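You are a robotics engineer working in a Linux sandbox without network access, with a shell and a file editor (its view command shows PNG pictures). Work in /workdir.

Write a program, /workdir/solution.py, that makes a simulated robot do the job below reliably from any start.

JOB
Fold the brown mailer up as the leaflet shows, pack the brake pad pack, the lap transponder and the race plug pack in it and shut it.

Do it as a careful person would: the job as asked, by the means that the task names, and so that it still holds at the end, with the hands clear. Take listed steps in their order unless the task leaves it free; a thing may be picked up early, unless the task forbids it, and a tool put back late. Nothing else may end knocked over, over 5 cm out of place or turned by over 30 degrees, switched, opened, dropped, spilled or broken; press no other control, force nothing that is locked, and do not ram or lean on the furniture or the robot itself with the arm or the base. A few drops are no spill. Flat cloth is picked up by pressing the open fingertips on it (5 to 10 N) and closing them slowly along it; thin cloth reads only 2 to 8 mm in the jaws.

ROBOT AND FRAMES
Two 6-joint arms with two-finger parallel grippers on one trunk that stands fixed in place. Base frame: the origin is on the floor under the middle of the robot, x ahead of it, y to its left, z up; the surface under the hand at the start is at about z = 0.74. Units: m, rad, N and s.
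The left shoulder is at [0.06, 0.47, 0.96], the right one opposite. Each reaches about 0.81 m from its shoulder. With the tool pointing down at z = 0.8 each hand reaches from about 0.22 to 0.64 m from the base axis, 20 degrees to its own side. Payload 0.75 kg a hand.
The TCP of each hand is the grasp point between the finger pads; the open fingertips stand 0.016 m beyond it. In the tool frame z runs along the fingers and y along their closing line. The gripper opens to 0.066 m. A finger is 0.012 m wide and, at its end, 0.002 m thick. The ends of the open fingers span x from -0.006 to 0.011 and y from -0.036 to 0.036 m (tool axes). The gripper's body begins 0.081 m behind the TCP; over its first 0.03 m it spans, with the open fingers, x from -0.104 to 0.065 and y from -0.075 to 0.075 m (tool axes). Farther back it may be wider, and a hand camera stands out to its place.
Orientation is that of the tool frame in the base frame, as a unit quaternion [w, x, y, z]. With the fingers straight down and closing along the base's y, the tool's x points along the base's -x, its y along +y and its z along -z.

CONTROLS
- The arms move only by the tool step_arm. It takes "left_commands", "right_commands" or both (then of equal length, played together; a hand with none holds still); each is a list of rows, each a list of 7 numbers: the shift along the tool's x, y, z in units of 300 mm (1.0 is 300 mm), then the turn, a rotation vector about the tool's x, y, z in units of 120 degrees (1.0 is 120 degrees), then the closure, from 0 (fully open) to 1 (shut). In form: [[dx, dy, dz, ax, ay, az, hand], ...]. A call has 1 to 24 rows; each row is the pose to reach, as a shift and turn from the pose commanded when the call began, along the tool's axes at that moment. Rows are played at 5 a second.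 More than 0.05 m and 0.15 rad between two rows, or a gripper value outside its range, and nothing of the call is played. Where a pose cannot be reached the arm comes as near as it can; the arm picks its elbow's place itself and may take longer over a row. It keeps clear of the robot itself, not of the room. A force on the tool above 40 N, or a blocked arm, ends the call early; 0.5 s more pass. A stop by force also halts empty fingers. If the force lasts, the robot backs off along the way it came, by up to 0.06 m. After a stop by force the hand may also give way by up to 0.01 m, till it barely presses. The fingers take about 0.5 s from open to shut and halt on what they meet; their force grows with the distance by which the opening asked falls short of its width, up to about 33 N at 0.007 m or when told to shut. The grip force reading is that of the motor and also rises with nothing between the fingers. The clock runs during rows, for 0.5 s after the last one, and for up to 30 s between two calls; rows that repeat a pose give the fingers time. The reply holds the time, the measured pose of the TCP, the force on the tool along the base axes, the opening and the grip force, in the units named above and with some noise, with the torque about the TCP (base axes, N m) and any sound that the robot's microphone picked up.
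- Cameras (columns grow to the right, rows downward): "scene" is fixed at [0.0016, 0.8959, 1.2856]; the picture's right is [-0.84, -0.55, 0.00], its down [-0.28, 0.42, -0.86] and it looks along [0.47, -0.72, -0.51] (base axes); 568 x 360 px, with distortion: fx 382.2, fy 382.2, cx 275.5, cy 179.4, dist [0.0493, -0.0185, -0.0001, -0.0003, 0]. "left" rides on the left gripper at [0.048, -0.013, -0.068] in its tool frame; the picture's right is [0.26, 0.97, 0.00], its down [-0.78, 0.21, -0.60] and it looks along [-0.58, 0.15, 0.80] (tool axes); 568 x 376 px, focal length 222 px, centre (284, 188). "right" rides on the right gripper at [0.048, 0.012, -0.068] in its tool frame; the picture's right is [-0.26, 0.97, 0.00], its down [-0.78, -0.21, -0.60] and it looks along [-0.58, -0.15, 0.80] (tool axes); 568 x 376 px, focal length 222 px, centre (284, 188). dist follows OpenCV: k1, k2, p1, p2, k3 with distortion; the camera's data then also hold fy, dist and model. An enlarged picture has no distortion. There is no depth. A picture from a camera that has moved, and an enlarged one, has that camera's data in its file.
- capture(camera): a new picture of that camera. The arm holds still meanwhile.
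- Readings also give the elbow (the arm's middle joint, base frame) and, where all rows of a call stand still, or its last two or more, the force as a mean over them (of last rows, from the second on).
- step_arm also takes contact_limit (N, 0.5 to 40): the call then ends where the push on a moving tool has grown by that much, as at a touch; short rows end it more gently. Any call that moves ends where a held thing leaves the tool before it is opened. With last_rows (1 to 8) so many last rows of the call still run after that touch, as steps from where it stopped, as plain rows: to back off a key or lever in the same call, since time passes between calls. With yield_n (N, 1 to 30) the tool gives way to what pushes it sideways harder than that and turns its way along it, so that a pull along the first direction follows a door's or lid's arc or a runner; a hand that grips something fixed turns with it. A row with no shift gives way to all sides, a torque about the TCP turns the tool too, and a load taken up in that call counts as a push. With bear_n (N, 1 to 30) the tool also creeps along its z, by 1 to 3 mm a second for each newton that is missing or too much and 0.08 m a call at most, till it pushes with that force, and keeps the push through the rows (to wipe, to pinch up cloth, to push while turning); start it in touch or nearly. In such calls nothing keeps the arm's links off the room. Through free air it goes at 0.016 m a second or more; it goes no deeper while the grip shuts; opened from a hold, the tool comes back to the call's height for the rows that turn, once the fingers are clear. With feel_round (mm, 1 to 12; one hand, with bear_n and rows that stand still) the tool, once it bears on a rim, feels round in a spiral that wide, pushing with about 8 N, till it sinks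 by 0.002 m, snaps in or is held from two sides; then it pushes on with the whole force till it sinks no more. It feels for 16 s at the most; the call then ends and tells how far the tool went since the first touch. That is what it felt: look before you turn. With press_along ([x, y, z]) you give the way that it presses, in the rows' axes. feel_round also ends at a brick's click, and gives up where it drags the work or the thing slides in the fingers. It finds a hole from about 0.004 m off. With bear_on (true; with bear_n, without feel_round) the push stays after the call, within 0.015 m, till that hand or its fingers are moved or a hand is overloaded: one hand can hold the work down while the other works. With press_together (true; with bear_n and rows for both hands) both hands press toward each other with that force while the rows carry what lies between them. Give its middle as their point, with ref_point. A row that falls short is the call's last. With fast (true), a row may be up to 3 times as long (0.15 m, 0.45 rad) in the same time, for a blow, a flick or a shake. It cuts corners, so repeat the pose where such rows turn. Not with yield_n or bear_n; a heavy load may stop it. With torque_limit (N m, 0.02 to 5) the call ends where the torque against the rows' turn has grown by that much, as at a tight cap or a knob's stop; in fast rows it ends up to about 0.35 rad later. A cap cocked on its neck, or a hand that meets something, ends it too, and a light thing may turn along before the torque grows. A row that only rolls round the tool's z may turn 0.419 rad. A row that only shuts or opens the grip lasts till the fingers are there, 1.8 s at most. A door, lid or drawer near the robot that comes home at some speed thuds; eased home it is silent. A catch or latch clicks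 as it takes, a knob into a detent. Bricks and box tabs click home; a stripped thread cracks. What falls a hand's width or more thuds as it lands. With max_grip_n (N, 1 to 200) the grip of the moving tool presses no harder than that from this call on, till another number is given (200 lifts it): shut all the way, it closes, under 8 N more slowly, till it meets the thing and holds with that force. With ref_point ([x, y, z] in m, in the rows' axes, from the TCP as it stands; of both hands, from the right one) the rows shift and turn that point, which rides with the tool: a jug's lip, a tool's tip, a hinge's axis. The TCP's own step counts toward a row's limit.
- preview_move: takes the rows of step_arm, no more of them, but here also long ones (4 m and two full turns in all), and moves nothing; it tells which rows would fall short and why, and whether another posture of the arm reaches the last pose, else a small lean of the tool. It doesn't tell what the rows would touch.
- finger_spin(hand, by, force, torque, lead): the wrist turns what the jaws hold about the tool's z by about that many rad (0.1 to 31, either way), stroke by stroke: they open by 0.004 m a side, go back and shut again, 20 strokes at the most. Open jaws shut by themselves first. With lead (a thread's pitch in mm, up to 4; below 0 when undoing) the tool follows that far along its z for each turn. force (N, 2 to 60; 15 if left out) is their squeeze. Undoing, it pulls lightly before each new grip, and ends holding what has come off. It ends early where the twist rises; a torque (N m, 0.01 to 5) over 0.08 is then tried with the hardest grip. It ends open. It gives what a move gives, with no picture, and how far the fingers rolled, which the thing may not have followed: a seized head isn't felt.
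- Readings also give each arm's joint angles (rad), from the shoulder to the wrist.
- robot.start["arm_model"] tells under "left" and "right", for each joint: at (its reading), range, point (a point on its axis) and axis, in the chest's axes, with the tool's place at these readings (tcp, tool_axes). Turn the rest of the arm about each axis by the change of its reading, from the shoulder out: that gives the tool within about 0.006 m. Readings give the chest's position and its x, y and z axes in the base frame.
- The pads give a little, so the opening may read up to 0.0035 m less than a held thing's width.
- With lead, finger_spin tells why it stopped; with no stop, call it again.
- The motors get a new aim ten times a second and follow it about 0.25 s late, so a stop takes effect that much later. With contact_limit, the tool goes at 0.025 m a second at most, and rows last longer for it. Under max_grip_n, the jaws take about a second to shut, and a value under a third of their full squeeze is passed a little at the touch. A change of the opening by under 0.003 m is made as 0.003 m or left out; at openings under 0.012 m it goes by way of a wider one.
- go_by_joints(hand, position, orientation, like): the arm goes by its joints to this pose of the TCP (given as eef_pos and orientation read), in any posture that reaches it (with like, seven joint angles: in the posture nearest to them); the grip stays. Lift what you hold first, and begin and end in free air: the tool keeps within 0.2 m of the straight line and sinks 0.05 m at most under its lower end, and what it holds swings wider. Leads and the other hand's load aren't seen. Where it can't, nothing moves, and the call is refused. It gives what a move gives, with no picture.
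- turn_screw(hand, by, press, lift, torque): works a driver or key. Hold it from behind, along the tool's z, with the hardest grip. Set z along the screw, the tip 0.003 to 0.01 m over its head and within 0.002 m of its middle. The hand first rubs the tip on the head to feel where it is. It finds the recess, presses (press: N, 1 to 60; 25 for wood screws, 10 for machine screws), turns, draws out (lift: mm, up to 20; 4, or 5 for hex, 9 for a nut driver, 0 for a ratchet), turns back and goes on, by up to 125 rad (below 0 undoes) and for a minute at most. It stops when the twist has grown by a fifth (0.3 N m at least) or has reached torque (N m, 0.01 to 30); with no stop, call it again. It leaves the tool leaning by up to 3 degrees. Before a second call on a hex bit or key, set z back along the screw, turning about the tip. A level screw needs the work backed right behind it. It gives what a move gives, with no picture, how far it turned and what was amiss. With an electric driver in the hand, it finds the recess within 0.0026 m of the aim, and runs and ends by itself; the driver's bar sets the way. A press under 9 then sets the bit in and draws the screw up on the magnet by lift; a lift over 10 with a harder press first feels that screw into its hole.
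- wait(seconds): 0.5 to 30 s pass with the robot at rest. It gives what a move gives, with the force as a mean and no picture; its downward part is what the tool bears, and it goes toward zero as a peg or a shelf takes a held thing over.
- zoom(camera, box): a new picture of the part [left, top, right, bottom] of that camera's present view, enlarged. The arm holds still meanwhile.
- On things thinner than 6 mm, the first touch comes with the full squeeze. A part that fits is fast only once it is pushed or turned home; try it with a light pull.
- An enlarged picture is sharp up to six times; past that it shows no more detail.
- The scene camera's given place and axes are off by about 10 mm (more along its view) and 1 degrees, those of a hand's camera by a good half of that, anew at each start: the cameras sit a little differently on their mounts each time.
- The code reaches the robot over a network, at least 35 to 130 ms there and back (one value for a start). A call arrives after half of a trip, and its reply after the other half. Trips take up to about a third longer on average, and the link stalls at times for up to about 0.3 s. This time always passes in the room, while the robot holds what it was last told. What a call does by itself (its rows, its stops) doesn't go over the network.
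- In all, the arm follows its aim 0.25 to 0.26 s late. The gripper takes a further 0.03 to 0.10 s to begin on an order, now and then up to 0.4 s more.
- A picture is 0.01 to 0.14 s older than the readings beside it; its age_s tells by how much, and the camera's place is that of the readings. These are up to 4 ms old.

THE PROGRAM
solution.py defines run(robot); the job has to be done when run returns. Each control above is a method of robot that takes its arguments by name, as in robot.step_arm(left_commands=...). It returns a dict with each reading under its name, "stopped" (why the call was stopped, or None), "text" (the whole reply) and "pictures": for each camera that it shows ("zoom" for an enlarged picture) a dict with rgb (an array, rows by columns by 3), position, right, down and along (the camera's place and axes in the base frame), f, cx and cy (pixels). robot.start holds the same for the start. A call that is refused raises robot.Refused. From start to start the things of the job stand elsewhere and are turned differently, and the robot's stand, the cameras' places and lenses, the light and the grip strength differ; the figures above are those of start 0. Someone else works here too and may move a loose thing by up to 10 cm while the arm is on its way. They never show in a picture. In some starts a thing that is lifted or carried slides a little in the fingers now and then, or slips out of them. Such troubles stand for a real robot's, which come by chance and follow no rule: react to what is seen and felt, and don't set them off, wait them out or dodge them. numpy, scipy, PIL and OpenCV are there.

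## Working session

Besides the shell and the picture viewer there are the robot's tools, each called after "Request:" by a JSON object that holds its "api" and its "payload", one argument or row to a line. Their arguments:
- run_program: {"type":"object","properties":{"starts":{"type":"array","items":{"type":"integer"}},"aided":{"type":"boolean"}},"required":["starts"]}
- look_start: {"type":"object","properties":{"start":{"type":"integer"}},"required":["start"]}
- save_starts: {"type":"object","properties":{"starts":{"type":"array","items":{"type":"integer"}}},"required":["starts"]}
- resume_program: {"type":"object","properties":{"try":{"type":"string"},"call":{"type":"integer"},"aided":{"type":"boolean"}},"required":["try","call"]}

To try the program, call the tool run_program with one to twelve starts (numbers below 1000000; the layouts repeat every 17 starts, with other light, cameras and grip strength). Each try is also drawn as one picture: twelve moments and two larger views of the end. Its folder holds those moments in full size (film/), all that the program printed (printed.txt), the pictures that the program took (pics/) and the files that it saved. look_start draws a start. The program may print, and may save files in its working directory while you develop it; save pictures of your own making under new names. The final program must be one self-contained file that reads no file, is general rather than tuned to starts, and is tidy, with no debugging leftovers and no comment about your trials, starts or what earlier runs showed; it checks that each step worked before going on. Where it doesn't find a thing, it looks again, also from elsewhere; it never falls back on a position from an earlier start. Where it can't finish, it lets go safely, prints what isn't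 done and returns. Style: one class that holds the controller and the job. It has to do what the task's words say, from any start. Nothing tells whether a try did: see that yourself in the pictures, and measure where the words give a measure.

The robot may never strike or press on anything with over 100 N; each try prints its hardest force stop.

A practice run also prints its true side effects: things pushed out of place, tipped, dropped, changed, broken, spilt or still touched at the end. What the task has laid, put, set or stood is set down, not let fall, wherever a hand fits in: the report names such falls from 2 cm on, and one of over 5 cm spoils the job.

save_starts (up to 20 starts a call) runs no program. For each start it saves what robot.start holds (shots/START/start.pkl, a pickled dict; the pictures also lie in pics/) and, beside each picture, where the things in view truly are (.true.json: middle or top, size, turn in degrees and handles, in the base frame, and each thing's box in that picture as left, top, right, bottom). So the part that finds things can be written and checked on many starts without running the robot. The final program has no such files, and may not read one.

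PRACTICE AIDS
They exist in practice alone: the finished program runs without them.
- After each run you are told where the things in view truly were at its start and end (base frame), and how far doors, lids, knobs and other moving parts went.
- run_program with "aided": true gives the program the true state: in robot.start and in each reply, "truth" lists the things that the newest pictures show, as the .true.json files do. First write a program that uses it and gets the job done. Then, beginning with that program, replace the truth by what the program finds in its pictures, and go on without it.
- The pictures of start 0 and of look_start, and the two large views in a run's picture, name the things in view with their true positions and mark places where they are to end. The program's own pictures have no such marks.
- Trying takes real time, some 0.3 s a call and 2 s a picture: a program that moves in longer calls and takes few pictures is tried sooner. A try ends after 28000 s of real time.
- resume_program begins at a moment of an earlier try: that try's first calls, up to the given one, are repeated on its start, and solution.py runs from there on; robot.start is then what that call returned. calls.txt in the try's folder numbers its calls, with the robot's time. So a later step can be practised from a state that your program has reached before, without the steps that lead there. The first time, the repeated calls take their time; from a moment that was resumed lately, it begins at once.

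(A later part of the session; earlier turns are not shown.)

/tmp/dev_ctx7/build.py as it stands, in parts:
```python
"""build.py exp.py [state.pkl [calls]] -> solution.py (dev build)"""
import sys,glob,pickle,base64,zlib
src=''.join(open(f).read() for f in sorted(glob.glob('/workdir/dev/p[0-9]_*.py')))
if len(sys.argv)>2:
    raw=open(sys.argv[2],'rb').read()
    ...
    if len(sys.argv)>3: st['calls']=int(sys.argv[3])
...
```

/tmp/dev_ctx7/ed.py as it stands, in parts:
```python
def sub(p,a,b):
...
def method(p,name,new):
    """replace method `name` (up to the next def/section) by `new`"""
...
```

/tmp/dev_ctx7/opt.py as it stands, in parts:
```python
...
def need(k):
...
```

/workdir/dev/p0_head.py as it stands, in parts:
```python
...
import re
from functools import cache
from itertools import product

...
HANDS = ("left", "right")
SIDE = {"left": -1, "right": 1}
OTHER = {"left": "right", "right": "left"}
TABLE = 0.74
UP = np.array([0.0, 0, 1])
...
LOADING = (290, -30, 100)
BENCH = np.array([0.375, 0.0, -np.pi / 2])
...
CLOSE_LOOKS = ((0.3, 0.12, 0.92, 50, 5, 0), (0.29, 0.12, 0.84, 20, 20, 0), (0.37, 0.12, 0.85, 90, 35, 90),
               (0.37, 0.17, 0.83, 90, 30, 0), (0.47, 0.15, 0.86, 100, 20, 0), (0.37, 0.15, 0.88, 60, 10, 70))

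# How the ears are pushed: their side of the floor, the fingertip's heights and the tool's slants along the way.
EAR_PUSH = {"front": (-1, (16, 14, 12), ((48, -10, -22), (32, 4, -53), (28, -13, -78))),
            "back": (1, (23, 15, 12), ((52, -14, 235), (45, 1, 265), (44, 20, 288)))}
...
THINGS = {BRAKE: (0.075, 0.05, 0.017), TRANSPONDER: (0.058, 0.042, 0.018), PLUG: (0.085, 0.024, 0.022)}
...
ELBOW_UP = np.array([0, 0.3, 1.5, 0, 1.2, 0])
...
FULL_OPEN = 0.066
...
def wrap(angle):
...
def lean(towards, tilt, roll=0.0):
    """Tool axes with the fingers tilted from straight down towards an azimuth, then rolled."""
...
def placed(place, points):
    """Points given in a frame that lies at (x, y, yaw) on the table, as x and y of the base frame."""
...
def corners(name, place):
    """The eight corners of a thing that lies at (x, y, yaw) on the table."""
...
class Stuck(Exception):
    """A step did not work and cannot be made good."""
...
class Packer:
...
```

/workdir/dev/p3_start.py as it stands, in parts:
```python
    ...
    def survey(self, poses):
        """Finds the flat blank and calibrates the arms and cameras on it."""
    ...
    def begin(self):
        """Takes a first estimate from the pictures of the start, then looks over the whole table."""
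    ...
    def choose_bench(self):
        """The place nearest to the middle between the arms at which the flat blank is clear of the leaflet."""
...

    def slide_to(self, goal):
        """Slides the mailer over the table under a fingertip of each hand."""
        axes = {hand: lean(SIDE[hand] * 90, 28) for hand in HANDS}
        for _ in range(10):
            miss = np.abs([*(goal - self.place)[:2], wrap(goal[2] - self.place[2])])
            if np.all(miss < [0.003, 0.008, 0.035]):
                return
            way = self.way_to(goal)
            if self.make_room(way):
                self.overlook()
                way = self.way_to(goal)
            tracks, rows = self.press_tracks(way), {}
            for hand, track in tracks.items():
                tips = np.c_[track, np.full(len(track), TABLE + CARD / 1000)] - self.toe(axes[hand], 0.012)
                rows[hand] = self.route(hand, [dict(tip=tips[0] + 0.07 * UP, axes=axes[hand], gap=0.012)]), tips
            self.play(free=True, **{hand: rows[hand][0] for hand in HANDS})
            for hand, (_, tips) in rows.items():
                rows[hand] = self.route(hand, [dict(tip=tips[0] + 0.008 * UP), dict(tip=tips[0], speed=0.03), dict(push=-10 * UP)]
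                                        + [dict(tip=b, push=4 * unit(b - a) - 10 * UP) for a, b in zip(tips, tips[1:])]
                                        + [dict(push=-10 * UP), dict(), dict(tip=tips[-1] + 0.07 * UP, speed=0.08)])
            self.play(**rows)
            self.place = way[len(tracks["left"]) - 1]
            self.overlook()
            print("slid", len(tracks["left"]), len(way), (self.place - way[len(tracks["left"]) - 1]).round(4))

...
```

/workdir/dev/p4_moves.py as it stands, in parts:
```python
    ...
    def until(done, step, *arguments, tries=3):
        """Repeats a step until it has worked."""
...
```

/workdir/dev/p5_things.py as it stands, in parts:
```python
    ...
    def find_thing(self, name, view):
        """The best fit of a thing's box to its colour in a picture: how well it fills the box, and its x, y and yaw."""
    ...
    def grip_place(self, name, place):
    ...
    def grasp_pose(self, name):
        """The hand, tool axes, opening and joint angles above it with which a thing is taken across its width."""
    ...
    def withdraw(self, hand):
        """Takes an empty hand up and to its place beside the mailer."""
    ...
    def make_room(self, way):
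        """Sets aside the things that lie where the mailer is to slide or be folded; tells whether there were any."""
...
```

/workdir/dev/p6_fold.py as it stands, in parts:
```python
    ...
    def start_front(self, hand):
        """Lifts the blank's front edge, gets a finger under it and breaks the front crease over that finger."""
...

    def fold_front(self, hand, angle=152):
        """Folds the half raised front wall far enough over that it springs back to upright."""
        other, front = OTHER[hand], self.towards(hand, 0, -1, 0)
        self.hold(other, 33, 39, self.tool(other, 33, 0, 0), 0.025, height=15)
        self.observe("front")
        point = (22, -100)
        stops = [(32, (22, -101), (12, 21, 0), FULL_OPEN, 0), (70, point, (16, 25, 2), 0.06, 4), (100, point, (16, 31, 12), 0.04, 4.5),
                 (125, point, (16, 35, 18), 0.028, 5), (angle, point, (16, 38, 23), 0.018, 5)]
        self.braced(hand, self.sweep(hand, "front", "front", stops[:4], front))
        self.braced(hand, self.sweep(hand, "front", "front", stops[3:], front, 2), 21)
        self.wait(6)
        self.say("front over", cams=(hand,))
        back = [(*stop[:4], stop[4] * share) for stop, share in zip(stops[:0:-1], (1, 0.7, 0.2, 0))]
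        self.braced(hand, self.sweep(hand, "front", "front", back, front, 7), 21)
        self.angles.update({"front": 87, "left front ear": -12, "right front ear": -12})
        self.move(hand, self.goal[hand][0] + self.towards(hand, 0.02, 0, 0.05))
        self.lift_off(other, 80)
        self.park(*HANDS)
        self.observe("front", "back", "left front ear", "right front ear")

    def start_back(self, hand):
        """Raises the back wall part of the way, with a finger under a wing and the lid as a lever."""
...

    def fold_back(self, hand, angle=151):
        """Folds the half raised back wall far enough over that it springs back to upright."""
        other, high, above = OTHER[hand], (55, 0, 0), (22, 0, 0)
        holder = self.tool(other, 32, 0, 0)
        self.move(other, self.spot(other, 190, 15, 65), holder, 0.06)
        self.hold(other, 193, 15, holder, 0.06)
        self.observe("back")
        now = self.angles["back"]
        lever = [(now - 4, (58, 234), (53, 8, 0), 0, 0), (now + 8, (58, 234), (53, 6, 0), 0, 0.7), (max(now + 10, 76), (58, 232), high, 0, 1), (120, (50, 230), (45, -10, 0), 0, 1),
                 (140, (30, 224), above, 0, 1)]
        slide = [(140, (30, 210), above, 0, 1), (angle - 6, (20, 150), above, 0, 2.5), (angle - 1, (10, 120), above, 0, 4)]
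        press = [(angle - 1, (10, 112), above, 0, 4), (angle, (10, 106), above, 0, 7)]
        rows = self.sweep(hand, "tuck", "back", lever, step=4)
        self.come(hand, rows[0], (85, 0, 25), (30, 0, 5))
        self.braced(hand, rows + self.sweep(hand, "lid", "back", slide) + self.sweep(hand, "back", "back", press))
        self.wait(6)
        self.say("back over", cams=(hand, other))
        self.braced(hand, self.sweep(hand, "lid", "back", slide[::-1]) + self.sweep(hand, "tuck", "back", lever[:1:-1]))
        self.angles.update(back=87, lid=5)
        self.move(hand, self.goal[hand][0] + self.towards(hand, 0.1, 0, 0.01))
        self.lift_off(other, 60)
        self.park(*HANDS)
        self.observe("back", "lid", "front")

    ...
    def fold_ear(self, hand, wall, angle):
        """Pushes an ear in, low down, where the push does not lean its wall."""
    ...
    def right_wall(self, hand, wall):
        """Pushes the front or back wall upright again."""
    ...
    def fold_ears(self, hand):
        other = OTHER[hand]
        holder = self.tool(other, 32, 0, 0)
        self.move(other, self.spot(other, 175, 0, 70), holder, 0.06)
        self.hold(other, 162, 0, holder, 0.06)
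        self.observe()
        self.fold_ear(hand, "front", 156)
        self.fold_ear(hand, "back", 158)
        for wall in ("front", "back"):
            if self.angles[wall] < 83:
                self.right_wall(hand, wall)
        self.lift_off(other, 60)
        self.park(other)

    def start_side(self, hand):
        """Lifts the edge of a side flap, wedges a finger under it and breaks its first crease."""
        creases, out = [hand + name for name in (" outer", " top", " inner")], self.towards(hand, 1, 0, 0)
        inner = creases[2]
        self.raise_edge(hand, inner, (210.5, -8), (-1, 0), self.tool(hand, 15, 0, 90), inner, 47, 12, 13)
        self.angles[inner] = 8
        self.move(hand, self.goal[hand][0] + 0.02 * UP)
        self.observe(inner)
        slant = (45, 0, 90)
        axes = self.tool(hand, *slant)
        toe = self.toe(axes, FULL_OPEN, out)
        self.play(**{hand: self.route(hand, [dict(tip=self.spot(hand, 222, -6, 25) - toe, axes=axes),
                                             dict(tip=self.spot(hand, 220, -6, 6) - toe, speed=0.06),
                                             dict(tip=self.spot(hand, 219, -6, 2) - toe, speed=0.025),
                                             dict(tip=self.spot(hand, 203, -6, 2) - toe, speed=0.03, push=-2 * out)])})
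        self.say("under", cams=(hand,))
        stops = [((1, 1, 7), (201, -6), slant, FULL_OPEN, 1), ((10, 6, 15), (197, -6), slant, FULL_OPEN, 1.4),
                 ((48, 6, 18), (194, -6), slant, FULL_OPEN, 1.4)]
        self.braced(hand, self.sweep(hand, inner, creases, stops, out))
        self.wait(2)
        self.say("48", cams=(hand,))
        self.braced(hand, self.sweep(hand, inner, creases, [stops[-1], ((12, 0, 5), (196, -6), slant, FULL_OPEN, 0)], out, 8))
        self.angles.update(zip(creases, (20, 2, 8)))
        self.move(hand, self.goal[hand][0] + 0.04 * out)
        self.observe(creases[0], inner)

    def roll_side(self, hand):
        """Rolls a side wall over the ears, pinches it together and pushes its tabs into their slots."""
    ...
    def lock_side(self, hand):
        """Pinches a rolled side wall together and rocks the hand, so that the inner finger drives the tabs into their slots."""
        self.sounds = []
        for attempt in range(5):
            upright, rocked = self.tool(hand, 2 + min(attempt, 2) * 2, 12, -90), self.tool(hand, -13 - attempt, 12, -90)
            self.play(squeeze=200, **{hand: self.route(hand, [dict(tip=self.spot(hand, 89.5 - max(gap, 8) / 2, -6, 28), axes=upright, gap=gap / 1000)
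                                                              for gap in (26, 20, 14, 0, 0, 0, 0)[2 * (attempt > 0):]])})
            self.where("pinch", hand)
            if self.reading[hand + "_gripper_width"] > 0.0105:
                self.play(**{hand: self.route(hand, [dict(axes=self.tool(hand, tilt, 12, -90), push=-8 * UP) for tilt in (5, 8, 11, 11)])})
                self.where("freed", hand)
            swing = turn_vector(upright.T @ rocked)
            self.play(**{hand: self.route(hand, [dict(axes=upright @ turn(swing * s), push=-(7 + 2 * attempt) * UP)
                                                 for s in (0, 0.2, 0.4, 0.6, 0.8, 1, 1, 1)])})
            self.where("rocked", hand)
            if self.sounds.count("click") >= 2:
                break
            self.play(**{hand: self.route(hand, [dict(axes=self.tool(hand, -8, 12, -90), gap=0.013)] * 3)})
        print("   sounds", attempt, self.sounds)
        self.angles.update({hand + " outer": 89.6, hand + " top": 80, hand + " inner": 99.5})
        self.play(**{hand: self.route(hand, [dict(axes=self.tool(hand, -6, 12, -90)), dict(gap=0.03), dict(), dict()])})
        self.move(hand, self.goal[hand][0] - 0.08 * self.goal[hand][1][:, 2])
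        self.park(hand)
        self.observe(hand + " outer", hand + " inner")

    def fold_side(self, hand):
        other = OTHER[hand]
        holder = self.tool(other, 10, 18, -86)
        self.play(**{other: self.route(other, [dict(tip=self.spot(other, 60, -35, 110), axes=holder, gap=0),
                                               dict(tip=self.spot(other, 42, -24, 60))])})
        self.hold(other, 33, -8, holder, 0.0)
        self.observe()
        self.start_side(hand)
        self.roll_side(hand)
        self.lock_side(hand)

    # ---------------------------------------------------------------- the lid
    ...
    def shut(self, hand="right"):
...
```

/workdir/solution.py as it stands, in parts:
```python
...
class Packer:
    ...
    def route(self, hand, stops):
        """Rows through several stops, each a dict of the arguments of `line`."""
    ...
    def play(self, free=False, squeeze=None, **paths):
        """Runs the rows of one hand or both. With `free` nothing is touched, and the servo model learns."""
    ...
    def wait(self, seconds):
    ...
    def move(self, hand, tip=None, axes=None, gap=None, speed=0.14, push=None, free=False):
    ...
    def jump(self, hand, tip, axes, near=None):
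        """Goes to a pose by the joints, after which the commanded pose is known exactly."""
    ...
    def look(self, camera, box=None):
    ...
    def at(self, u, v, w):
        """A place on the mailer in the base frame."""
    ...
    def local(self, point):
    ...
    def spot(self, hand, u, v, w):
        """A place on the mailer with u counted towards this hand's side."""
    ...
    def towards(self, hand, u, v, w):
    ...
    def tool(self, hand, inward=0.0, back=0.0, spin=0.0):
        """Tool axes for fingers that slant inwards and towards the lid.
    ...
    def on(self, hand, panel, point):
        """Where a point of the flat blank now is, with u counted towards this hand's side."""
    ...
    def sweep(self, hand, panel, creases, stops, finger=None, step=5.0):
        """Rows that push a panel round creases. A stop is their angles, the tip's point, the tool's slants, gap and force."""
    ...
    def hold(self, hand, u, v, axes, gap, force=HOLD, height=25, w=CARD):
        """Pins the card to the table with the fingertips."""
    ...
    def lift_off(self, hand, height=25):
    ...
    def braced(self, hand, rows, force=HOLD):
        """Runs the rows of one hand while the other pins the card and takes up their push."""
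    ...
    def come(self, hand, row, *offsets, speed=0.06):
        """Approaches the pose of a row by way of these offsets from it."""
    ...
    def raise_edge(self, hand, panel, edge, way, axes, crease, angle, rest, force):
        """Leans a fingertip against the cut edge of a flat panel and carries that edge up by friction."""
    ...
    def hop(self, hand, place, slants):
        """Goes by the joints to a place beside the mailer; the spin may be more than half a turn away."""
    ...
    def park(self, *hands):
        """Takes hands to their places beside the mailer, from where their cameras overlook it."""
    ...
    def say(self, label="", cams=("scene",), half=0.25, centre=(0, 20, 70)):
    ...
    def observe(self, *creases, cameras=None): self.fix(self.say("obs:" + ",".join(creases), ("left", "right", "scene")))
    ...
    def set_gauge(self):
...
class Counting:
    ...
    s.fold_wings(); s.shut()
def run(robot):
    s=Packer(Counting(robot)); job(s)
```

```bash
cd /workdir; cp -r dev /tmp/dev_ctx8; cat dev/lib.py; cat dev/geo.py | head -150; cat dev/range.py; ls runs data
```

```text
import glob,pickle,json
exec(''.join(open(f).read() for f in sorted(glob.glob('/workdir/dev/p[0-9]_*.py'))))
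class Fake:
    Refused=Exception
    def __init__(s,start): s.start=start
def shot(n): return pickle.load(open(f'/workdir/shots/{n}/start.pkl','rb'))
def true0(n):
    d={}
    for c in ['scene','left','right']:
        for t in json.load(open(f'/workdir/shots/{n}/pics/000_{c}.true.json'))['things']: d[t['name']]=t
    return d
def save(f,im): cv2.imwrite(f,np.ascontiguousarray(np.clip(im,0,255).astype('u1')[...,::-1]))
def tile(ims,n):
    h=max(i.shape[0] for i in ims);w=max(i.shape[1] for i in ims); W=np.zeros((h*((len(ims)+n-1)//n),w*n,3),'u1')
    for k,i in enumerate(ims): W[k//n*h:k//n*h+i.shape[0],k%n*w:k%n*w+i.shape[1]]=np.clip(i,0,255)
    return W
def load(f):
    import zlib
    raw=open(f,'rb').read(); return pickle.loads(raw if raw[0]==128 else zlib.decompress(raw))
# dev only: hand and box geometry for clearance checks and drawings
from scipy.spatial import ConvexHull
def boxpts(x,y,z): return np.array([(a,b,c) for a in x for b in y for c in z],float)
def hand_parts(hand,gap):
    g=gap*500; P={}
    for s,n in ((-1,'f-'),(1,'f+')):
        P[n]=np.vstack([boxpts((-2.5,7.5),(s*g,s*(g+2)),(16,)),boxpts((-19,22),(s*(g+5),s*(g+26)),(-35,)),boxpts((-19,22),(s*(g+7),s*(g+28)),(-60,))])
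        P[n+'c']=boxpts((-20,22),(s*(g+4),s*(g+32)),(-60,-85))
    P['rail']=boxpts((-24,26),(-75,75),(-81,-108))
    P['house']=np.vstack([boxpts((-104,-60),(-23,23),(-81,-125)),boxpts((-25,),(-23,23),(-105,-135))])
    c=MOUNT[hand][0]*1000
    P['cam']=np.vstack([boxpts((42,65),(c[1]-13,c[1]+13),(-65,-90))])
    P['wrist']=boxpts((-30,35),(-30,30),(-108,-225))
    return {k:v/1000 for k,v in P.items()}
def draw_hand(im,view,hand,tip,axes,gap,col=(0,255,0)):
    for n,p in hand_parts(hand,gap).items():
        px=project(view,tip+(p-TIP)@axes.T)[0]
        cv2.polylines(im,[cv2.convexHull(px.astype(np.int32))],True,col,1)

def planes(p):
    return ConvexHull(p).equations
def cloud(p,step=.005):
    h=ConvexHull(p); out=[]
    for t in p[h.simplices]:
        n=int(max(np.linalg.norm(t[0]-t[1]),np.linalg.norm(t[0]-t[2]),np.linalg.norm(t[1]-t[2]))/step)+1
        out+=[t[0]+(t[1]-t[0])*i/n+(t[2]-t[0])*j/n for i in range(n+1) for j in range(n+1-i)]
    return np.unique(np.round(np.array(out)/step*2),axis=0)*step/2
_pp={}
def panel_cloud(n):
    if n not in _pp:
        o=np.array(PANELS[n][3],float); pts=[]
        for a,b in zip(o,np.roll(o,-1,0)):
            k=int(np.linalg.norm(b-a)/2)+1; pts+=[a+(b-a)*i/k for i in range(k)]
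        pts+=[(u,v) for u in np.arange(o[:,0].min(),o[:,0].max(),5) for v in np.arange(o[:,1].min(),o[:,1].max(),5) if cv2.pointPolygonTest(o.astype('f4'),(float(u),float(v)),False)>0]
        _pp[n]=np.c_[np.array(pts),np.full(len(pts),CARD/2)]
    return _pp[n]
_hp={}
def parts(hand,gap):
    k=(hand,round(gap,3))
    if k not in _hp: _hp[k]={n:(planes(p),p,cloud(p,.008)) for n,p in hand_parts(hand,gap).items()}
    return _hp[k]
def dist(eq,pts): return (pts@eq[:,:3].T+eq[:,3]).max(1).min()
from scipy.spatial import cKDTree
class Dry(Packer):
    """runs the job's motions on ideal arms and reports reach and clearance"""
    def __init__(s,place,start=5):
        Packer.__init__(s,Fake(shot(start))); s.place=np.array([place[0],place[1],np.radians(place[2])])
        s.q={h:Packer.joints(s,h) for h in HANDS}; s.worst={}; s.track=[]; s.label='start'; s.rows=0; s.film=[]; s.reading=dict(s.reading)
    def joints(s,h): return s.q[h] if hasattr(s,'q') else Packer.joints(s,h)
    def mark(s,k,d):
        s.worst[k]=min(s.worst.get(k,9),d)
    def check(s,angles):
        F=panel_frames(angles,s.base); o,R=s.frame(); clouds={}; names={}; fore={}
        for h in HANDS:
            tcp,A,pts,_=chain(h,s.q[h]); P=parts(h,FULL_OPEN*(1-s.closure[h]))
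            clouds[h]=np.vstack([tcp+c@A.T for _,_,c in P.values()]); names[h]=sum([[n]*len(c) for n,(_,_,c) in P.items()],[])
            fore[h]=np.linspace(pts[2],pts[3],40)
            for pn in PANELS:
                w=o+(F[pn][0]+panel_cloud(pn)@F[pn][1].T)@R.T/1000; l=(w-tcp)@A
                if np.linalg.norm(l-[0,0,-.07],axis=1).min()>.17: continue
                for n,(eq,_,_) in P.items(): s.mark((h[0],n[:1] if n[0]=='f' else n,pn),dist(eq,l)-.0014)
            for n,(_,p,c) in P.items():
                w=tcp+c@A.T
                if n[0]!='f': s.mark((h[0],n,'TABLE'),w[:,2].min()-TABLE)
                s.mark((h[0],n,'PLATFORM'),np.maximum(w[:,0]-.185,w[:,2]-.845).min())
            low=clouds[h][clouds[h][:,2]<TABLE+.026]; s.__dict__.setdefault('low',[]).append(((low-o)@R)[::7,:2])
            s.mark((h[0],'q4',''),abs(s.q[h][4])*.04); s.mark((h[0],'reach',''),.603-np.linalg.norm(pts[3]-pts[0]))
            s.mark((h[0],'limit',''),(np.minimum(s.q[h]-JOINT_LOW,JOINT_HIGH-s.q[h])-[0,0,0,0,0,.26]).min()*.1)
        d,i=cKDTree(clouds['left']).query(clouds['right']); j=d.argmin()
        s.mark(('hands','L'+names['left'][i[j]],'R'+names['right'][j]),d[j]-.015)
        for h in HANDS:
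            s.mark(('hands',h[0]+'fore',''),cKDTree(fore[h]).query(clouds[OTHER[h]])[0].min()-.05)
            for pn in PANELS:
                w=o+(F[pn][0]+panel_cloud(pn)@F[pn][1].T)@R.T/1000
                s.mark((h[0],'fore',pn),cKDTree(fore[h]).query(w[::3])[0].min()-.035)
        s.film.append((s.label,dict(angles),{h:(s.q[h].copy(),s.closure[h]) for h in HANDS},s.place.copy(),s.base))
    def play(s,free=False,squeeze=None,**paths):
        n=max(len(r) for r in paths.values()); s.rows+=n+2.5
        for k in range(n):
            ang=s.angles
            for h,rows in paths.items():
                r=rows[min(k,len(rows)-1)]; q=s.joints_for(h,r[0],r[1],s.q[h])
                if q is None: s.mark((h[0],'UNREACHABLE',''),-1)
                else:
                    if np.abs(q-s.q[h]).max()>.6: s.mark((h[0],'FLIP',''),-np.abs(q-s.q[h]).max()/1000)
                    s.q[h]=q
                s.goal[h],s.closure[h]=r[:2],r[2]
                s.reading[h+'_gripper_width']=FULL_OPEN*(1-r[2])
                a=next((a for t,a in s.track[::-1] if t is r[0]),None) or next((a for t,a in s.track[::-1] if k<n-1 and np.linalg.norm(t-r[0])<1e-9 and r[0] is not rows[0][0]),None)
                if a: ang={m:(ang[m] if m.startswith(OTHER[h]) and ang is not s.angles else a[m]) for m in a}
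            s.check(ang)
        s.track=s.track[-300:]
    def swing(s,hand,panel,point,angles,*a,**k):
        before=dict(s.angles); rows=Packer.swing(s,hand,panel,point,angles,*a,**k)
        for i,r in enumerate(rows):
            f=(i+1)/len(rows); s.track.append((r[0],{n:before[n]+f*(s.angles[n]-before[n]) for n in before}))
        return rows
    def observe(s,*a,**k): s.say('obs '+' '.join(a)[:9])
    def sweep(s,*a,**k):
        s.pre=dict(s.angles); return Packer.sweep(s,*a,**k)
    def come(s,*a,**k):
        keep,tr=s.angles,s.track; s.angles=s.pre; s.track=[]; Packer.come(s,*a,**k); s.angles,s.track=keep,tr
    def trace(s,r): s.track.append((r[0],dict(s.angles)))
    def wait(s,t): s.rows+=t*5
    def fix(s,d): pass
    def send(s,steps,squeeze=None): s.rows+=len(steps)+2.5
    def jump(s,hand,tip,axes,near=None):
        q=s.joints_for(hand,np.asarray(tip,float),axes,s.q[hand] if near is None else near); s.goal[hand]=(np.asarray(tip,float),axes)
        if q is None: return s.mark((hand[0],'UNREACHABLE','jump'),-1)
        for k in np.linspace(s.q[hand],q,10)[1 if s.rows else 9:]:
            s.q[hand]=k
            if s.rows: s.check(s.angles)
    def settle(s,*a,**k): pass
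    def reach_goal(s,*a,**k): pass
    def where(s,*a,**k): pass
    def dump(s,*a,**k): pass
    def say(s,label='',*a,**k):
        bad=[(k,d) for k,d in s.worst.items() if d<(float(__import__("os").environ.get("M",.012)) if k[1]!="f" else -.0005 if k[2]=='floor' else .003)]
        print('%-14s t=%3.0f'%(label,s.rows*.2),'; '.join('%s %.0f'%(' '.join(x for x in k if x),d*1000) for k,d in sorted(bad,key=lambda x:x[1])[:9]))
        s.worst={}; s.label=label; return {}
def sketch(frame,az=-60,el=30,size=380,scale=.95):
    label,angles,hands,place,base=frame; F=panel_frames(angles,base); R=rz(place[2]); o=np.array([place[0],place[1],TABLE])
    C=(rz(np.radians(az+90))@rx(np.radians(90-el))); faces=[]
    for n in PANELS:
        faces.append((F[n][0]+np.c_[np.array(PANELS[n][3]),np.full(len(PANELS[n][3]),1.4)]@F[n][1].T,(215,170,115)))
    for h,(q,c) in hands.items():
        tcp,A=chain(h,q)[:2]
        for n,p in hand_parts(h,FULL_OPEN*(1-c)).items():
            w=(tcp+p@A.T-o)@R*1000; faces+=[(w[t],(90,110,200) if h=='left' else (90,170,110)) for t in ConvexHull(p).simplices]
    im=np.full((size,size,3),245.); zb=np.full((size,size),-1e9); Y,X=np.mgrid[:size,:size]
    for p,col in faces:
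        c=(p-[0,10,80])@C*scale; px=np.c_[size/2+c[:,0],size/2-c[:,1]]; nrm=unit(np.cross(c-c.mean(0),np.roll(c,-1,0)-c.mean(0)).sum(0))
        if abs(nrm[2])<.02: continue
        m=np.zeros((size,size),'u1'); cv2.fillPoly(m,[np.round(px).astype('i4')],1)
        if len(p)>3: cv2.polylines(m,[np.round(px).astype('i4')],True,2)
        z=c[0,2]-(nrm[0]*(X-size/2-c[0,0])+nrm[1]*(size/2-Y-c[0,1]))/nrm[2]; k=(m>0)&(z>zb); zb[k]=z[k]
        im[k]=np.array(col)*(.55+.45*abs(nrm@unit([.3,.5,.8]))); im[k&(m==2)]=40
    im=im.astype('u1'); cv2.putText(im,label,(3,14),0,.45,(0,0,0),1); return im
import sys,io,contextlib
exec(open('/workdir/dev/lib.py').read()); exec(open('/workdir/dev/geo.py').read())
class Quick(Dry):
    def check(s,angles):
        for h in HANDS:
            tcp,A,pts,_=chain(h,s.q[h])
            w=tcp+np.vstack([p for _,p,_ in parts(h,.066).values()])@A.T
            s.mark((h[0],'PLAT'),np.maximum(w[:,0]-.185,w[:,2]-.845).min()); s.mark((h[0],'q4'),(abs(s.q[h][4])-.1)*.04)
    def say(s,*a,**k): return {}
    def observe(s,*a,**k): pass
    def trace(s,r): pass
    def until(s,done,step,*a,**k): step(*a)
def test(place):
    s=Quick(place); out=[]
    for h in HANDS: s.jump(h,[.36,-SIDE[h]*.15,.88],lean(SIDE[h]*60,10,SIDE[h]*70))
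    s.park(*HANDS); s.angles.update(front=86,back=87,lid=5); s.sounds=[]
    def ears():
        for h in HANDS[::-1]: s.angles.update(front=78,back=78); s.fold_ears(h)
    def sides():
        for h in HANDS[::-1]:
            try: s.fold_side(h)
            except Stuck: s.park(*HANDS)
    def pack():
        for h in HANDS:
            s.hop(h,(290,-30,100),(0,23,-90))
            for u in (-36,40): s.move(h,s.at(u,1,95)); s.move(h,s.at(u,1,10)); s.move(h,s.at(u,1,95))
            s.park(h)
    for n,f in (('ears',ears),('sides',sides),('pack',pack),('wings',s.fold_wings),('shut',s.shut)):
        s.worst={}
        with contextlib.redirect_stdout(io.StringIO()): f()
        bad=['%s %.0f'%(' '.join(k),d*1000) for k,d in s.worst.items() if d<.006]
        if bad: out.append(n+': '+', '.join(bad))
    return '%s %s'%(place,' | '.join(out))
from multiprocessing import Pool
P=[(x,0,-90) for x in (.34,.35,.36,.37,.38,.39,.40,.41)]+[(.375,y,-90) for y in (-.04,-.02,.02,.04)]+[(.375,0,-90+a) for a in (-10,-5,5,10)]
for r in Pool(2).imap(test,P): print(r)
data:
047_0
047_2
047_7
049_13
049_15
049_6
049_7
052_15

runs:
002_start1
003_start5
004_start5
005_start5
006_start5
007_start5
008_start5
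009_start5
010_start5
011_start5
012_start5
013_start5
014_start5
015_start5
016_start5
017_start5
018_start5
019_start5
020_start5
021_start5
022_start5
023_start5
024_start5
025_start5
026_start5
027_start5
028_start5
029_start5
030_start5
031_start5
032_start5
033_start5
034_start5
035_start5
036_start5
037_start5
038_start5
039_start5
040_start5
041_start5
042_start5
043_start5
044_start5
045_start5
046_start5
047_start0
047_start2
047_start7
048_start7
049_start13
049_start15
049_start6
049_start7
050_start15
051_start7
052_start15
053_start15
054_start15
055_start15
056_start15
```

```bash
cd /workdir; cat > /tmp/e1.py <<'EOF'
exec(open('/workdir/dev/ed.py').read())
method('p5_things.py','locate','''
    def search(self, views):
        """Yields these pictures, then new ones from more and more places."""
        yield views
        if self.locked:
            self.hop("right", LOADING, (0, 23, -90))
            self.play(right=self.route("right", [dict(tip=self.at(0, -12, 100), gap=FULL_OPEN), dict(tip=self.at(0, -8, 72))]))
            views = [self.look("right")]
            self.withdraw("right")
            yield views
        yield [self.look(camera) for camera in ("scene", *HANDS)]
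        for (x, y, tilt), hand in product(SEARCH_LOOKS, HANDS):
            self.jump(hand, [x, -SIDE[hand] * y, 0.98], lean(0, tilt), ELBOW_UP)
            views = [self.look(hand), self.look("scene")]
            self.withdraw(hand)
            yield views

    def locate(self, name, views=()):
        """Finds a thing. Inside the box, the walls and the other things hide much of it."""
        for views in self.search(views):
            fill, place = max((self.find_thing(name, view) for view in views), key=lambda fit: fit[0], default=(0, None))
            print("   locate", name, round(fill, 2), None if place is None else place.round(3))
            if fill > 0.6 or (fill > 0.38 and self.locked and self.in_box(name, place)):
                self.things[name] = place
                return
        raise Stuck("the %s was not found" % name)
''')
method('p5_things.py','in_box','''
    def in_box(self, name, place=None):
        place = self.things[name] if place is None else place
        return bool(np.all(np.abs(self.local(corners(name, place))[:, :2]) < [86, 59]))
''')
sub('p0_head.py','''
# How the ears are pushed''','''SEARCH_LOOKS = ((0.42, 0.33, 12), (0.3, 0.4, 0), (0.52, 0.3, 12), (0.5, 0.5, 12))

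# How the ears are pushed''')
sub('p3_start.py','''    def slide_to(self, goal):''','''    def slide_to(self, goal, within):''')
sub('p3_start.py','''            miss = np.abs([*(goal - self.place)[:2], wrap(goal[2] - self.place[2])])
            if np.all(miss < [0.003, 0.008, 0.035]):
''','''            if self.lies_at(goal, within):
''')
sub('p3_start.py','''    def slide_to(''','''    def lies_at(self, goal, within):
        return bool(np.all(np.abs([*(goal - self.place)[:2], wrap(goal[2] - self.place[2])]) < within))

    def slide_to(''')
method('p6_fold.py','fold_front','''
    def fold_front(self, hand):
        """Folds the front wall far enough over that it springs back to upright."""
        other, front = OTHER[hand], self.towards(hand, 0, -1, 0)
        if self.angles["front"] < 22:
            self.start_front(hand)
        self.hold(other, 33, 39, self.tool(other, 33, 0, 0), 0.025, height=15)
        self.observe("front")
        point, now = (22, -100), self.angles["front"]
        if now > 22:
            stops = [(32, (22, -101), (12, 21, 0), FULL_OPEN, 0), (70, point, (16, 25, 2), 0.06, 4), (100, point, (16, 31, 12), 0.04, 4.5),
                     (125, point, (16, 35, 18), 0.028, 5), (152, point, (16, 38, 23), 0.018, 5)]
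            first = int(now > 60)
            rows = self.sweep(hand, "front", "front", [(now - 6, *stops[first][1:4], 0)] + stops[first + 1:4], front)
            if np.linalg.norm(rows[0][0] - self.goal[hand][0]) > 0.04:
                self.come(hand, rows[0], (0, -8, 60), (0, -8, 12))
            self.braced(hand, rows)
            self.braced(hand, self.sweep(hand, "front", "front", stops[3:], front, 2), 21)
            self.wait(6)
            self.say("front over", cams=(hand,))
            back = [(*stop[:4], stop[4] * share) for stop, share in zip(stops[:0:-1], (1, 0.7, 0.2, 0))]
            self.braced(hand, self.sweep(hand, "front", "front", back, front, 7), 21)
            self.angles.update({"front": 87, "left front ear": -12, "right front ear": -12})
        self.move(hand, self.goal[hand][0] + self.towards(hand, 0.02, 0, 0.05))
        self.park(hand)
        self.observe("front", "back", "left front ear", "right front ear")
        self.lift_off(other, 80)
        self.park(other)
''')
sub('p6_fold.py','''    def fold_back(self, hand, angle=151):
        """Folds the half raised back wall far enough over that it springs back to upright."""
        other, high, above = OTHER[hand], (55, 0, 0), (22, 0, 0)
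''','''    def fold_back(self, hand):
        """Folds the back wall far enough over that it springs back to upright."""
        other, high, above, angle = OTHER[hand], (55, 0, 0), (22, 0, 0), 151
        if self.angles["back"] < 22:
            self.start_back(hand)
''')
s=open('/workdir/dev/p6_fold.py').read()
i=s.index('        lever = [(now - 4'); j=s.index('        self.lift_off(other, 60)\n        self.park(*HANDS)\n        self.observe("back", "lid", "front")')
body=''.join('    '+l for l in s[i:j].splitlines(True))
open('/workdir/dev/p6_fold.py','w').write(s[:i]+'        if now > 22:\n'+body+s[j:])
sub('p6_fold.py','''        self.fold_ear(hand, "front", 156)
        self.fold_ear(hand, "back", 158)
        for wall in ("front", "back"):
            if self.angles[wall] < 83:
                self.right_wall(hand, wall)
''','''        for wall, angle in (("front", 156), ("back", 158)):
            self.until(lambda: self.angles["%s %s ear" % (hand, wall)] > 82, self.fold_ear, hand, wall, angle)
        for wall in ("front", "back"):
            self.until(lambda: self.angles[wall] > 82.5, self.right_wall, hand, wall)
''')
sub('p6_fold.py','''        self.raise_edge(hand, inner, (210.5, -8), (-1, 0), self.tool(hand, 15, 0, 90), inner, 47, 12, 13)
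        self.angles[inner] = 8
        self.move(hand, self.goal[hand][0] + 0.02 * UP)
        self.observe(inner)
''','''        for angle, force in ((47, 13), (50, 15), (52, 16), (55, 16)):
            self.raise_edge(hand, inner, (210.5, -8), (-1, 0), self.tool(hand, 15, 0, 90), inner, angle, 12, force)
            self.angles[inner] = 8
            self.move(hand, self.goal[hand][0] + 0.02 * UP)
            self.observe(inner)
            print("   end height %.1f" % self.local(self.on(hand, inner, (210.5, 0, 0)))[2])
            if self.local(self.on(hand, inner, (210.5, 0, 0)))[2] > 3:
                break
''')
sub('p6_fold.py','''        self.observe(hand + " outer", hand + " inner")
''','''        self.observe(hand + " outer", hand + " inner")
        if self.angles[hand + " outer"] > 85 and self.angles[hand + " top"] + self.angles[hand + " inner"] > 168:
            ears = [hand + " front ear", hand + " back ear"]
            self.angles.update(upright_wall, **dict.fromkeys(ears, 90))
            self.locked.update(upright_wall, ears)
''')
sub('p6_fold.py','''        self.angles.update({hand + " outer": 89.6, hand + " top": 80, hand + " inner": 99.5})
''','''        upright_wall = {hand + " outer": 89.6, hand + " top": 80, hand + " inner": 99.5}
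        self.angles.update(upright_wall)
''')
sub('p6_fold.py','''        self.start_side(hand)
        self.roll_side(hand)
        self.lock_side(hand)
''','''        self.until(lambda: self.angles[hand + " outer"] > 12, self.start_side, hand)
        self.roll_side(hand)
        self.lock_side(hand)
        if hand + " inner" not in self.locked:
            raise Stuck("the %s side wall did not lock" % hand)

    def drag_box(self, hand):
        """Takes the open box by a finished side wall and draws it back to the middle between the arms."""
        def on_wall(lift, **more):
            axes = self.tool(hand, 0, 12, -90)
            return dict(tip=self.spot(hand, 85, -6, 38) - lift * axes[:, 2], axes=axes, **more)

        self.play(**{hand: self.route(hand, [on_wall(0.07, gap=0.034), on_wall(0, speed=0.07)] + [dict(gap=0)] * 4)})
        self.place = BENCH.copy()
        self.play(**{hand: self.route(hand, [on_wall(0, speed=0.03)] + [dict(gap=0.034)] * 3 + [on_wall(0.07)])})
        self.park(hand)
        self.observe()
''')
open('/workdir/dev/p7_job.py','w').write('''
    # ---------------------------------------------------------------- the job

    def lay_out(self):
        self.begin()
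        self.slide_to(self.choose_bench(), (0.003, 0.008, 0.035))
        self.make_room([self.place])
        self.survey(CLOSE_LOOKS)
        self.set_gauge(); print("place", self.place - BENCH, {k[:5]: v.round(3) for k, v in self.things.items()}); self.say("ready")

    def fold_walls(self):
        hand = "right" if placed(self.place, [0, 0.2])[1] > -0.015 else "left"
        self.until(lambda: self.angles["front"] > 78, self.fold_front, hand)
        self.until(lambda: self.angles["back"] > 76, self.fold_back, OTHER[hand])
        self.slide_to(BENCH + [0.002, 0, 0], (0.0065, 0.015, 0.05))

    def fold_all_ears(self):
        for hand in HANDS[::-1]:
            self.fold_ears(hand)

    def fold_sides(self):
        for hand in HANDS[::-1]:
            self.fold_side(hand)
            self.until(lambda: self.lies_at(BENCH, (0.013, 0.022, 0.09)), self.drag_box, hand)

    def let_go(self):
        """Puts back what is carried, opens the fingers and draws the hands back."""
        if self.carried:
            hand, name = self.carried
            with suppress(Stuck, Slipped, self.robot.Refused):
                _, axes, gap, q = self.grasp_pose(name)
                tip = self.grip_place(name, self.things[name])
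                self.jump(hand, *self.tip(hand))
                self.move(hand, np.r_[self.goal[hand][0][:2], TABLE + 0.105])
                self.jump(hand, tip + 0.1 * UP, axes, q)
                self.move(hand, tip, speed=0.05)
        for hand in HANDS:
            closure = max(1 - (self.reading[hand + "_gripper_width"] + 0.015) / FULL_OPEN, 0.0)
            up = self.tip(hand)[1][2] - UP
            with suppress(self.robot.Refused):
                self.robot.step_arm(**{hand + "_commands": [[*map(float, up * s), 0, 0, 0, closure] for s in np.clip(np.arange(-3, 7) * 0.03, 0, 1)]})

    def work(self):
        """Does the steps in their order; where one cannot be finished, lets go and tells what is left."""
        steps = [("laying the blank out", self.lay_out), ("the front and back walls", self.fold_walls), ("the ears", self.fold_all_ears),
                 ("the side walls", self.fold_sides), *(("packing the " + name, partial(self.pack, name)) for name in THINGS),
                 ("the lid's wings", self.fold_wings), ("shutting the lid", self.shut)]
        for number, (_, step) in list(enumerate(steps))[self.__dict__.get("first", 0):]:
            try:
                self.first = number
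                step()
            except (Stuck, self.robot.Refused) as reason:
                import traceback; traceback.print_exc(file=__import__("sys").stdout)
                self.let_go()
                print("Stopped: %s. Not done: %s." % (reason, "; ".join(name for name, _ in steps[number:])))
                return
        print("The mailer is folded, packed and shut.")
''')
sub('p0_head.py','from functools import cache\n','from contextlib import suppress\nfrom functools import cache, partial\n')
open('/workdir/dev/f3.py','w').write('def run(robot):\n    Packer(Counting(robot)).work()\n')
EOF
python3 /tmp/e1.py && python3 dev/build.py dev/f3.py && python3 -c "import solution" && python3 -m pyflakes solution.py 2>&1 | head; sed -n 1,400p data/052_15/printed.txt | cut -c1-170 | head -120
```

```text
python3.13: No module named pyflakes
   pinch r [85.3 -5.1 27.1]/[-0.2  0.9 -0.9] g8.3 F[-8.  6. -5.]
   rocked r [82.4 -6.4 28.4]/[-3.1 -0.4  0.4] g11.6 F[11. -7.  8.] heard
   sounds 0 ['click', 'click']
[obs:right outer,right inner t=462 #293] RIW=98.7 ROW=89.6 RWT=80.5 | M [-4.  3.  1.] -1.3 t0 | 
[obs: t=469 #298] BW=87.8 | M [-4. -1.  1.] 0.7 t0 | r [32.3 -2.5  3.5]/[ 0.9  0.8 -1.2]
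[raised t=488 #307] LIW=19.8 LOW=2.4 LWT=23.6 | M [-3. -0.  1.] 0.7 t0 | l [-160.8  -13.2   47.4]/[ 1.8 -4.  -3. ] r [31.7 -2.2  3.4]/[-1.7  0.9 -1.2]
[obs:left inner t=492 #313] LIW=8.0 LOW=0.8 LWT=10.0 | M [-3. -1.  1.] 0.7 t0 | l [-188.9   -7.7   43.7]/[1.  1.4 1. ] r [31.4 -2.1  3.3]/[-1.9  1.1 -1.3]
[under t=495 #315]  | M [-2. -0.  1.] 0.7 t0 | l [-176.5   -8.3   25.3]/[ 3.2 -2.3 -0.1] r [32.5 -2.1  3.3]/[-1.9  1.1 -1.3]
[48 t=502 #318] LIW=14.8 LOW=44.2 LWT=19.0 | M [-2. -0.  1.] 0.7 t0 | l [-120.9   -6.   113.5]/[1.2 0.  1.9] r [32.5 -2.   3.3]/[-1.9  1.2 -1.3]
[obs:left outer,left inner t=505 #323] LIW=8.1 LOW=20.9 LWT=10.1 | M [-2. -0.  1.] 0.7 t0 | l [-213.    -6.2   43.2]/[-1.4 -0.2 -0.4] r [32.4 -2.   3.3]/[-2.   1.2 -1.3]
[over t=517 #327] LIW=20.6 LOW=87.5 LWT=65.6 | M [-2. -1.  1.] 0.7 t0 | l [-50.6  -5.7  70.2]/[-0.7  0.3 -0.1] r [32.3 -2.9  3.3]/[-2.1  1.3 -1.3]
[obs: t=524 #333] LIW=18.7 LWT=69.9 | M [-2. -1.  1.] 0.7 t0 | l [-51.   -5.9  68.9]/[-1.1  0.1 -1.4]
[eased t=535 #337] BW=88.6 LBE=91.4 LFE=91.1 LIW=51.0 LOW=89.2 LWT=98.0 | M [-3. -2.  2.] -0.3 t1 | l [-75.3  -7.1  26.6]/[-0.3 -1.1 -1.4]
   pinch l [-83.9  -5.9  30.1]/[1.6 0.1 2.1] g17.2 F[10.  6. -4.]
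   freed l [-88.5  -7.1  26.5]/[-3.  -1.1 -1.5] g12.2 F[5. 3. 3.]
   rocked l [-82.2  -7.6  29.1]/[ 3.3 -1.6  1.1] g10.9 F[-9. -6.  8.] heard
   sounds 0 ['click', 'click']
[obs:left outer,left inner t=548 #346] LBE=89.5 LFE=89.5 LIW=98.5 LWT=80.7 | M [1. 0. 1.] 1.7 t0 | 
pick brake pad pack left 0.91 [-0.002  0.     0.012]
   lifted l [-347.7   65.4   41.5]/[-0.1 -0.8 -1. ] g49.5 F[ 1.  0. -7.]
[over t=568 #361] FW=89.0 | M [-2. -1.  1.] 0.7 t0 | l [-28.9  -0.2  91.4]/[ 0.6 -1.2 -3.6]
   down l [-36.3   2.8  15.6]/[ 2.1 -0.2  0. ] g49.5 F[-1. -1.  1.]
[packed brake pad pack t=574 #365]  | M [-2. -1.  1.] 0.7 t0 | l [-0.3 -0.2 68.7]/[-0.3 -0.2 -1.3]
     brake [-38.   6.  11.] 90 t0;
[obs: t=579 #370]  | M [-2. -1.  1.] 0.7 t0 | 
pick lap transponder right 0.82 [-0.001  0.002 -0.047]
   lifted r [360.8 123.8  41. ]/[-2.1 -0.9 -2.5] g41.6 F[ 1.  0. -7.]
[over t=602 #387]  | M [-2. -1.  1.] 0.7 t0 | r [32.8 -0.6 93.3]/[-0.5 -1.6 -1.7]
   down r [39.4  4.5 18.4]/[-3.   1.5  2.9] g41.6 F[10. -7.  6.]
[packed lap transponder t=608 #391]  | M [-2. -1.  1.] 0.7 t0 | r [ 3.2  1.3 64.7]/[ 3.2  1.3 -5.3]
     brake [-38.   5.  11.] 90 t0; lap t [41.  2. 12.] -89 t0;
[obs: t=614 #396]  | M [-2. -1.  1.] 0.7 t0 | 
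pick race plug pack right 0.94 [-0.     0.001 -0.001]
   lifted r [339.8  19.7  46.8]/[-0.1 -1.6 -0.7] g23.1 F[ 1.  0. -6.]
[over t=633 #411]  | M [-2. -1.  1.] 0.7 t0 | r [ 4.   1.6 93.9]/[-0.   0.6 -1.1]
   down r [ 3.2  3.5 15.3]/[-0.8  0.5  1. ] g23.1 F[11. -7.  4.]
[packed race plug pack t=639 #415] BW=89.2 | M [-3. -1.  1.] 0.7 t0 | r [-0.1  1.1 69.8]/[-0.1  1.1 -0.2]
     brake [-42.   6.  11.] 88 t0; lap t [47.  3. 12.] -86 t0; race  [ 4.  1. 14.] 90 t0;
[obs: t=644 #420]  | M [-2. -1.  1.] 0.7 t0 | 
[obs:left wing,right wing,lid t=673 #432] LLW=48.5 RLW=48.0 | M [-2.  2.  1.] -0.3 t0 | 
[wings over t=691 #437] LLW=153.9 lid=2.4 RLW=149.5 | M [-6.  4.  1.] -0.3 t0 | l [-49.4  50.7 123.3]/[-3.3  6.8  0.6] r [ 50.4  51.  122.7]/[4.3 7.1 0.1]
[obs:left wing,right wing,lid t=698 #443] LLW=90.2 RLW=87.6 | M [-5.  2.  1.] -0.3 t0 | 
[obs:lid,tuck t=705 #448] BW=90.0 lid=4.8 | M [-2. -1.  1.] 0.7 t0 | l [-89.6 -24.2  59.2]/[-2.  -2.2 -4.9]
[105 t=719 #453] lid=-8.3 TF=100.0 | M [-2. -1.  2.] 0.7 t0 | l [-89.8 -24.   59.1]/[-2.3 -2.  -5. ]
[obs:lid,tuck t=725 #459] BW=90.7 lid=1.0 TF=55.5 | M [-2. -1.  1.] 0.7 t0 | l [-89.9 -24.1  58.9]/[-2.4 -2.1 -5.1]
[lid bent t=739 #465] BW=87.2 LOW=89.9 lid=28.5 TF=49.5 | M [-2. -1.  2.] 0.7 t0 | l [-90.5 -23.8  58.8]/[-2.9 -1.8 -5.3] r [  9.8  -7.8 151.4]/[ 5.8  6.4 11.1]
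[62 t=747 #469] lid=42.8 TF=124.4 | M [-2. -1.  1.] 0.7 t0 | l [-90.2 -23.8  58.7]/[-2.6 -1.8 -5.3] r [ 10.4 -10.8  95.4]/[ 7.  20.4 10.8]
[obs:lid,tuck t=769 #480] lid=91.3 RLW=89.0 | M [-2. -1.  1.] 0.7 t0 | 
```

```bash
cd /workdir; cat > dev/lint.py <<'EOF'
import ast,symtable,builtins,sys,re,inspect
f=sys.argv[1] if len(sys.argv)>1 else '/workdir/solution.py'; src=open(f).read(); T=symtable.symtable(src,f,'exec')
G={s.get_name() for s in T.get_symbols() if s.is_assigned() or s.is_imported() or s.is_namespace()}|set(dir(builtins))
def walk(t):
    for s in t.get_symbols():
        if s.is_global() and s.is_referenced() and s.get_name() not in G: print('undefined',s.get_name(),'in',t.get_name())
    for c in t.get_children(): walk(c)
walk(T); tree=ast.parse(src)
defs={n.name:n for c in tree.body if isinstance(c,ast.ClassDef) and c.name=='Packer' for n in c.body if isinstance(n,ast.FunctionDef)}
attrs={n.attr for n in ast.walk(tree) if isinstance(n,ast.Attribute) and isinstance(n.ctx,ast.Store)}
for n in ast.walk(tree):
    if isinstance(n,ast.Attribute) and getattr(n.value,'id','')=='self' and n.attr not in defs and n.attr not in attrs and n.attr!='__dict__': print('no attr',n.attr,n.lineno)
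    if isinstance(n,ast.Call) and isinstance(n.func,ast.Attribute) and getattr(n.func.value,'id','')=='self' and n.func.attr in defs and not any(isinstance(a,ast.Starred) for a in n.args) and all(k.arg for k in n.keywords):
        d=defs[n.func.attr]; a=d.args; names=[x.arg for x in a.args if x.arg!='self']; need=names[:len(names)-len(a.defaults)]; kw=[k.arg for k in n.keywords]
        if (len(n.args)>len(names) and not a.vararg) or [x for x in need[len(n.args):] if x not in kw] or ([k for k in kw if k not in names] and not a.kwarg): print('bad call',n.func.attr,n.lineno)
for k in list(defs)+sorted(G-set(dir(builtins))):
    if len(re.findall(r'\b%s\b'%re.escape(k),src))<2: print('unused',k)
for fn in [n for n in ast.walk(tree) if isinstance(n,ast.FunctionDef)]:
    st={n.id for n in ast.walk(fn) if isinstance(n,ast.Name) and isinstance(n.ctx,ast.Store)}|{a.arg for a in fn.args.args}; ld={n.id for n in ast.walk(fn) if isinstance(n,ast.Name) and isinstance(n.ctx,ast.Load)}
    if st-ld-{'_','self'}: print('unused local',fn.name,st-ld-{'_','self'})
EOF
python3 dev/lint.py; ls data/052_15 | tr '\n' ' '; cat dev/g5.py
```

```text
bad call come 1586
no attr told 1972
unused run
unused local outline {'flat'}
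unused local let_go {'gap'}
unused local report {'sd'}
unused local trace {'row'}
unused local dump {'name'}
o293.pkl o298.pkl o307.pkl o313.pkl o315.pkl o318.pkl o323.pkl o327.pkl o333.pkl o337.pkl o346.pkl o350.pkl o361.pkl o365.pkl o370.pkl o376.pkl o387.pkl o391.pkl o396.pkl o400.pkl o411.pkl o415.pkl o420.pkl o432.pkl o437.pkl o443.pkl o448.pkl o453.pkl o459.pkl o465.pkl o469.pkl o480.pkl printed.txt s293.pkl s298.pkl s307.pkl s313.pkl s315.pkl s318.pkl s323.pkl s327.pkl s333.pkl s337.pkl s346.pkl s361.pkl s365.pkl s370.pkl s387.pkl s391.pkl s396.pkl s411.pkl s415.pkl s420.pkl s432.pkl s437.pkl s443.pkl s448.pkl s453.pkl s459.pkl s465.pkl s469.pkl s480.pkl VERBOSE=True
def run(robot):
    s=resumed(robot)
    s.locked={n for n in PANELS if n.endswith(('ear','outer','top','inner'))}
    s.shut()
def job(s): s.bend_lid('right'); s.tuck_in('right')
```

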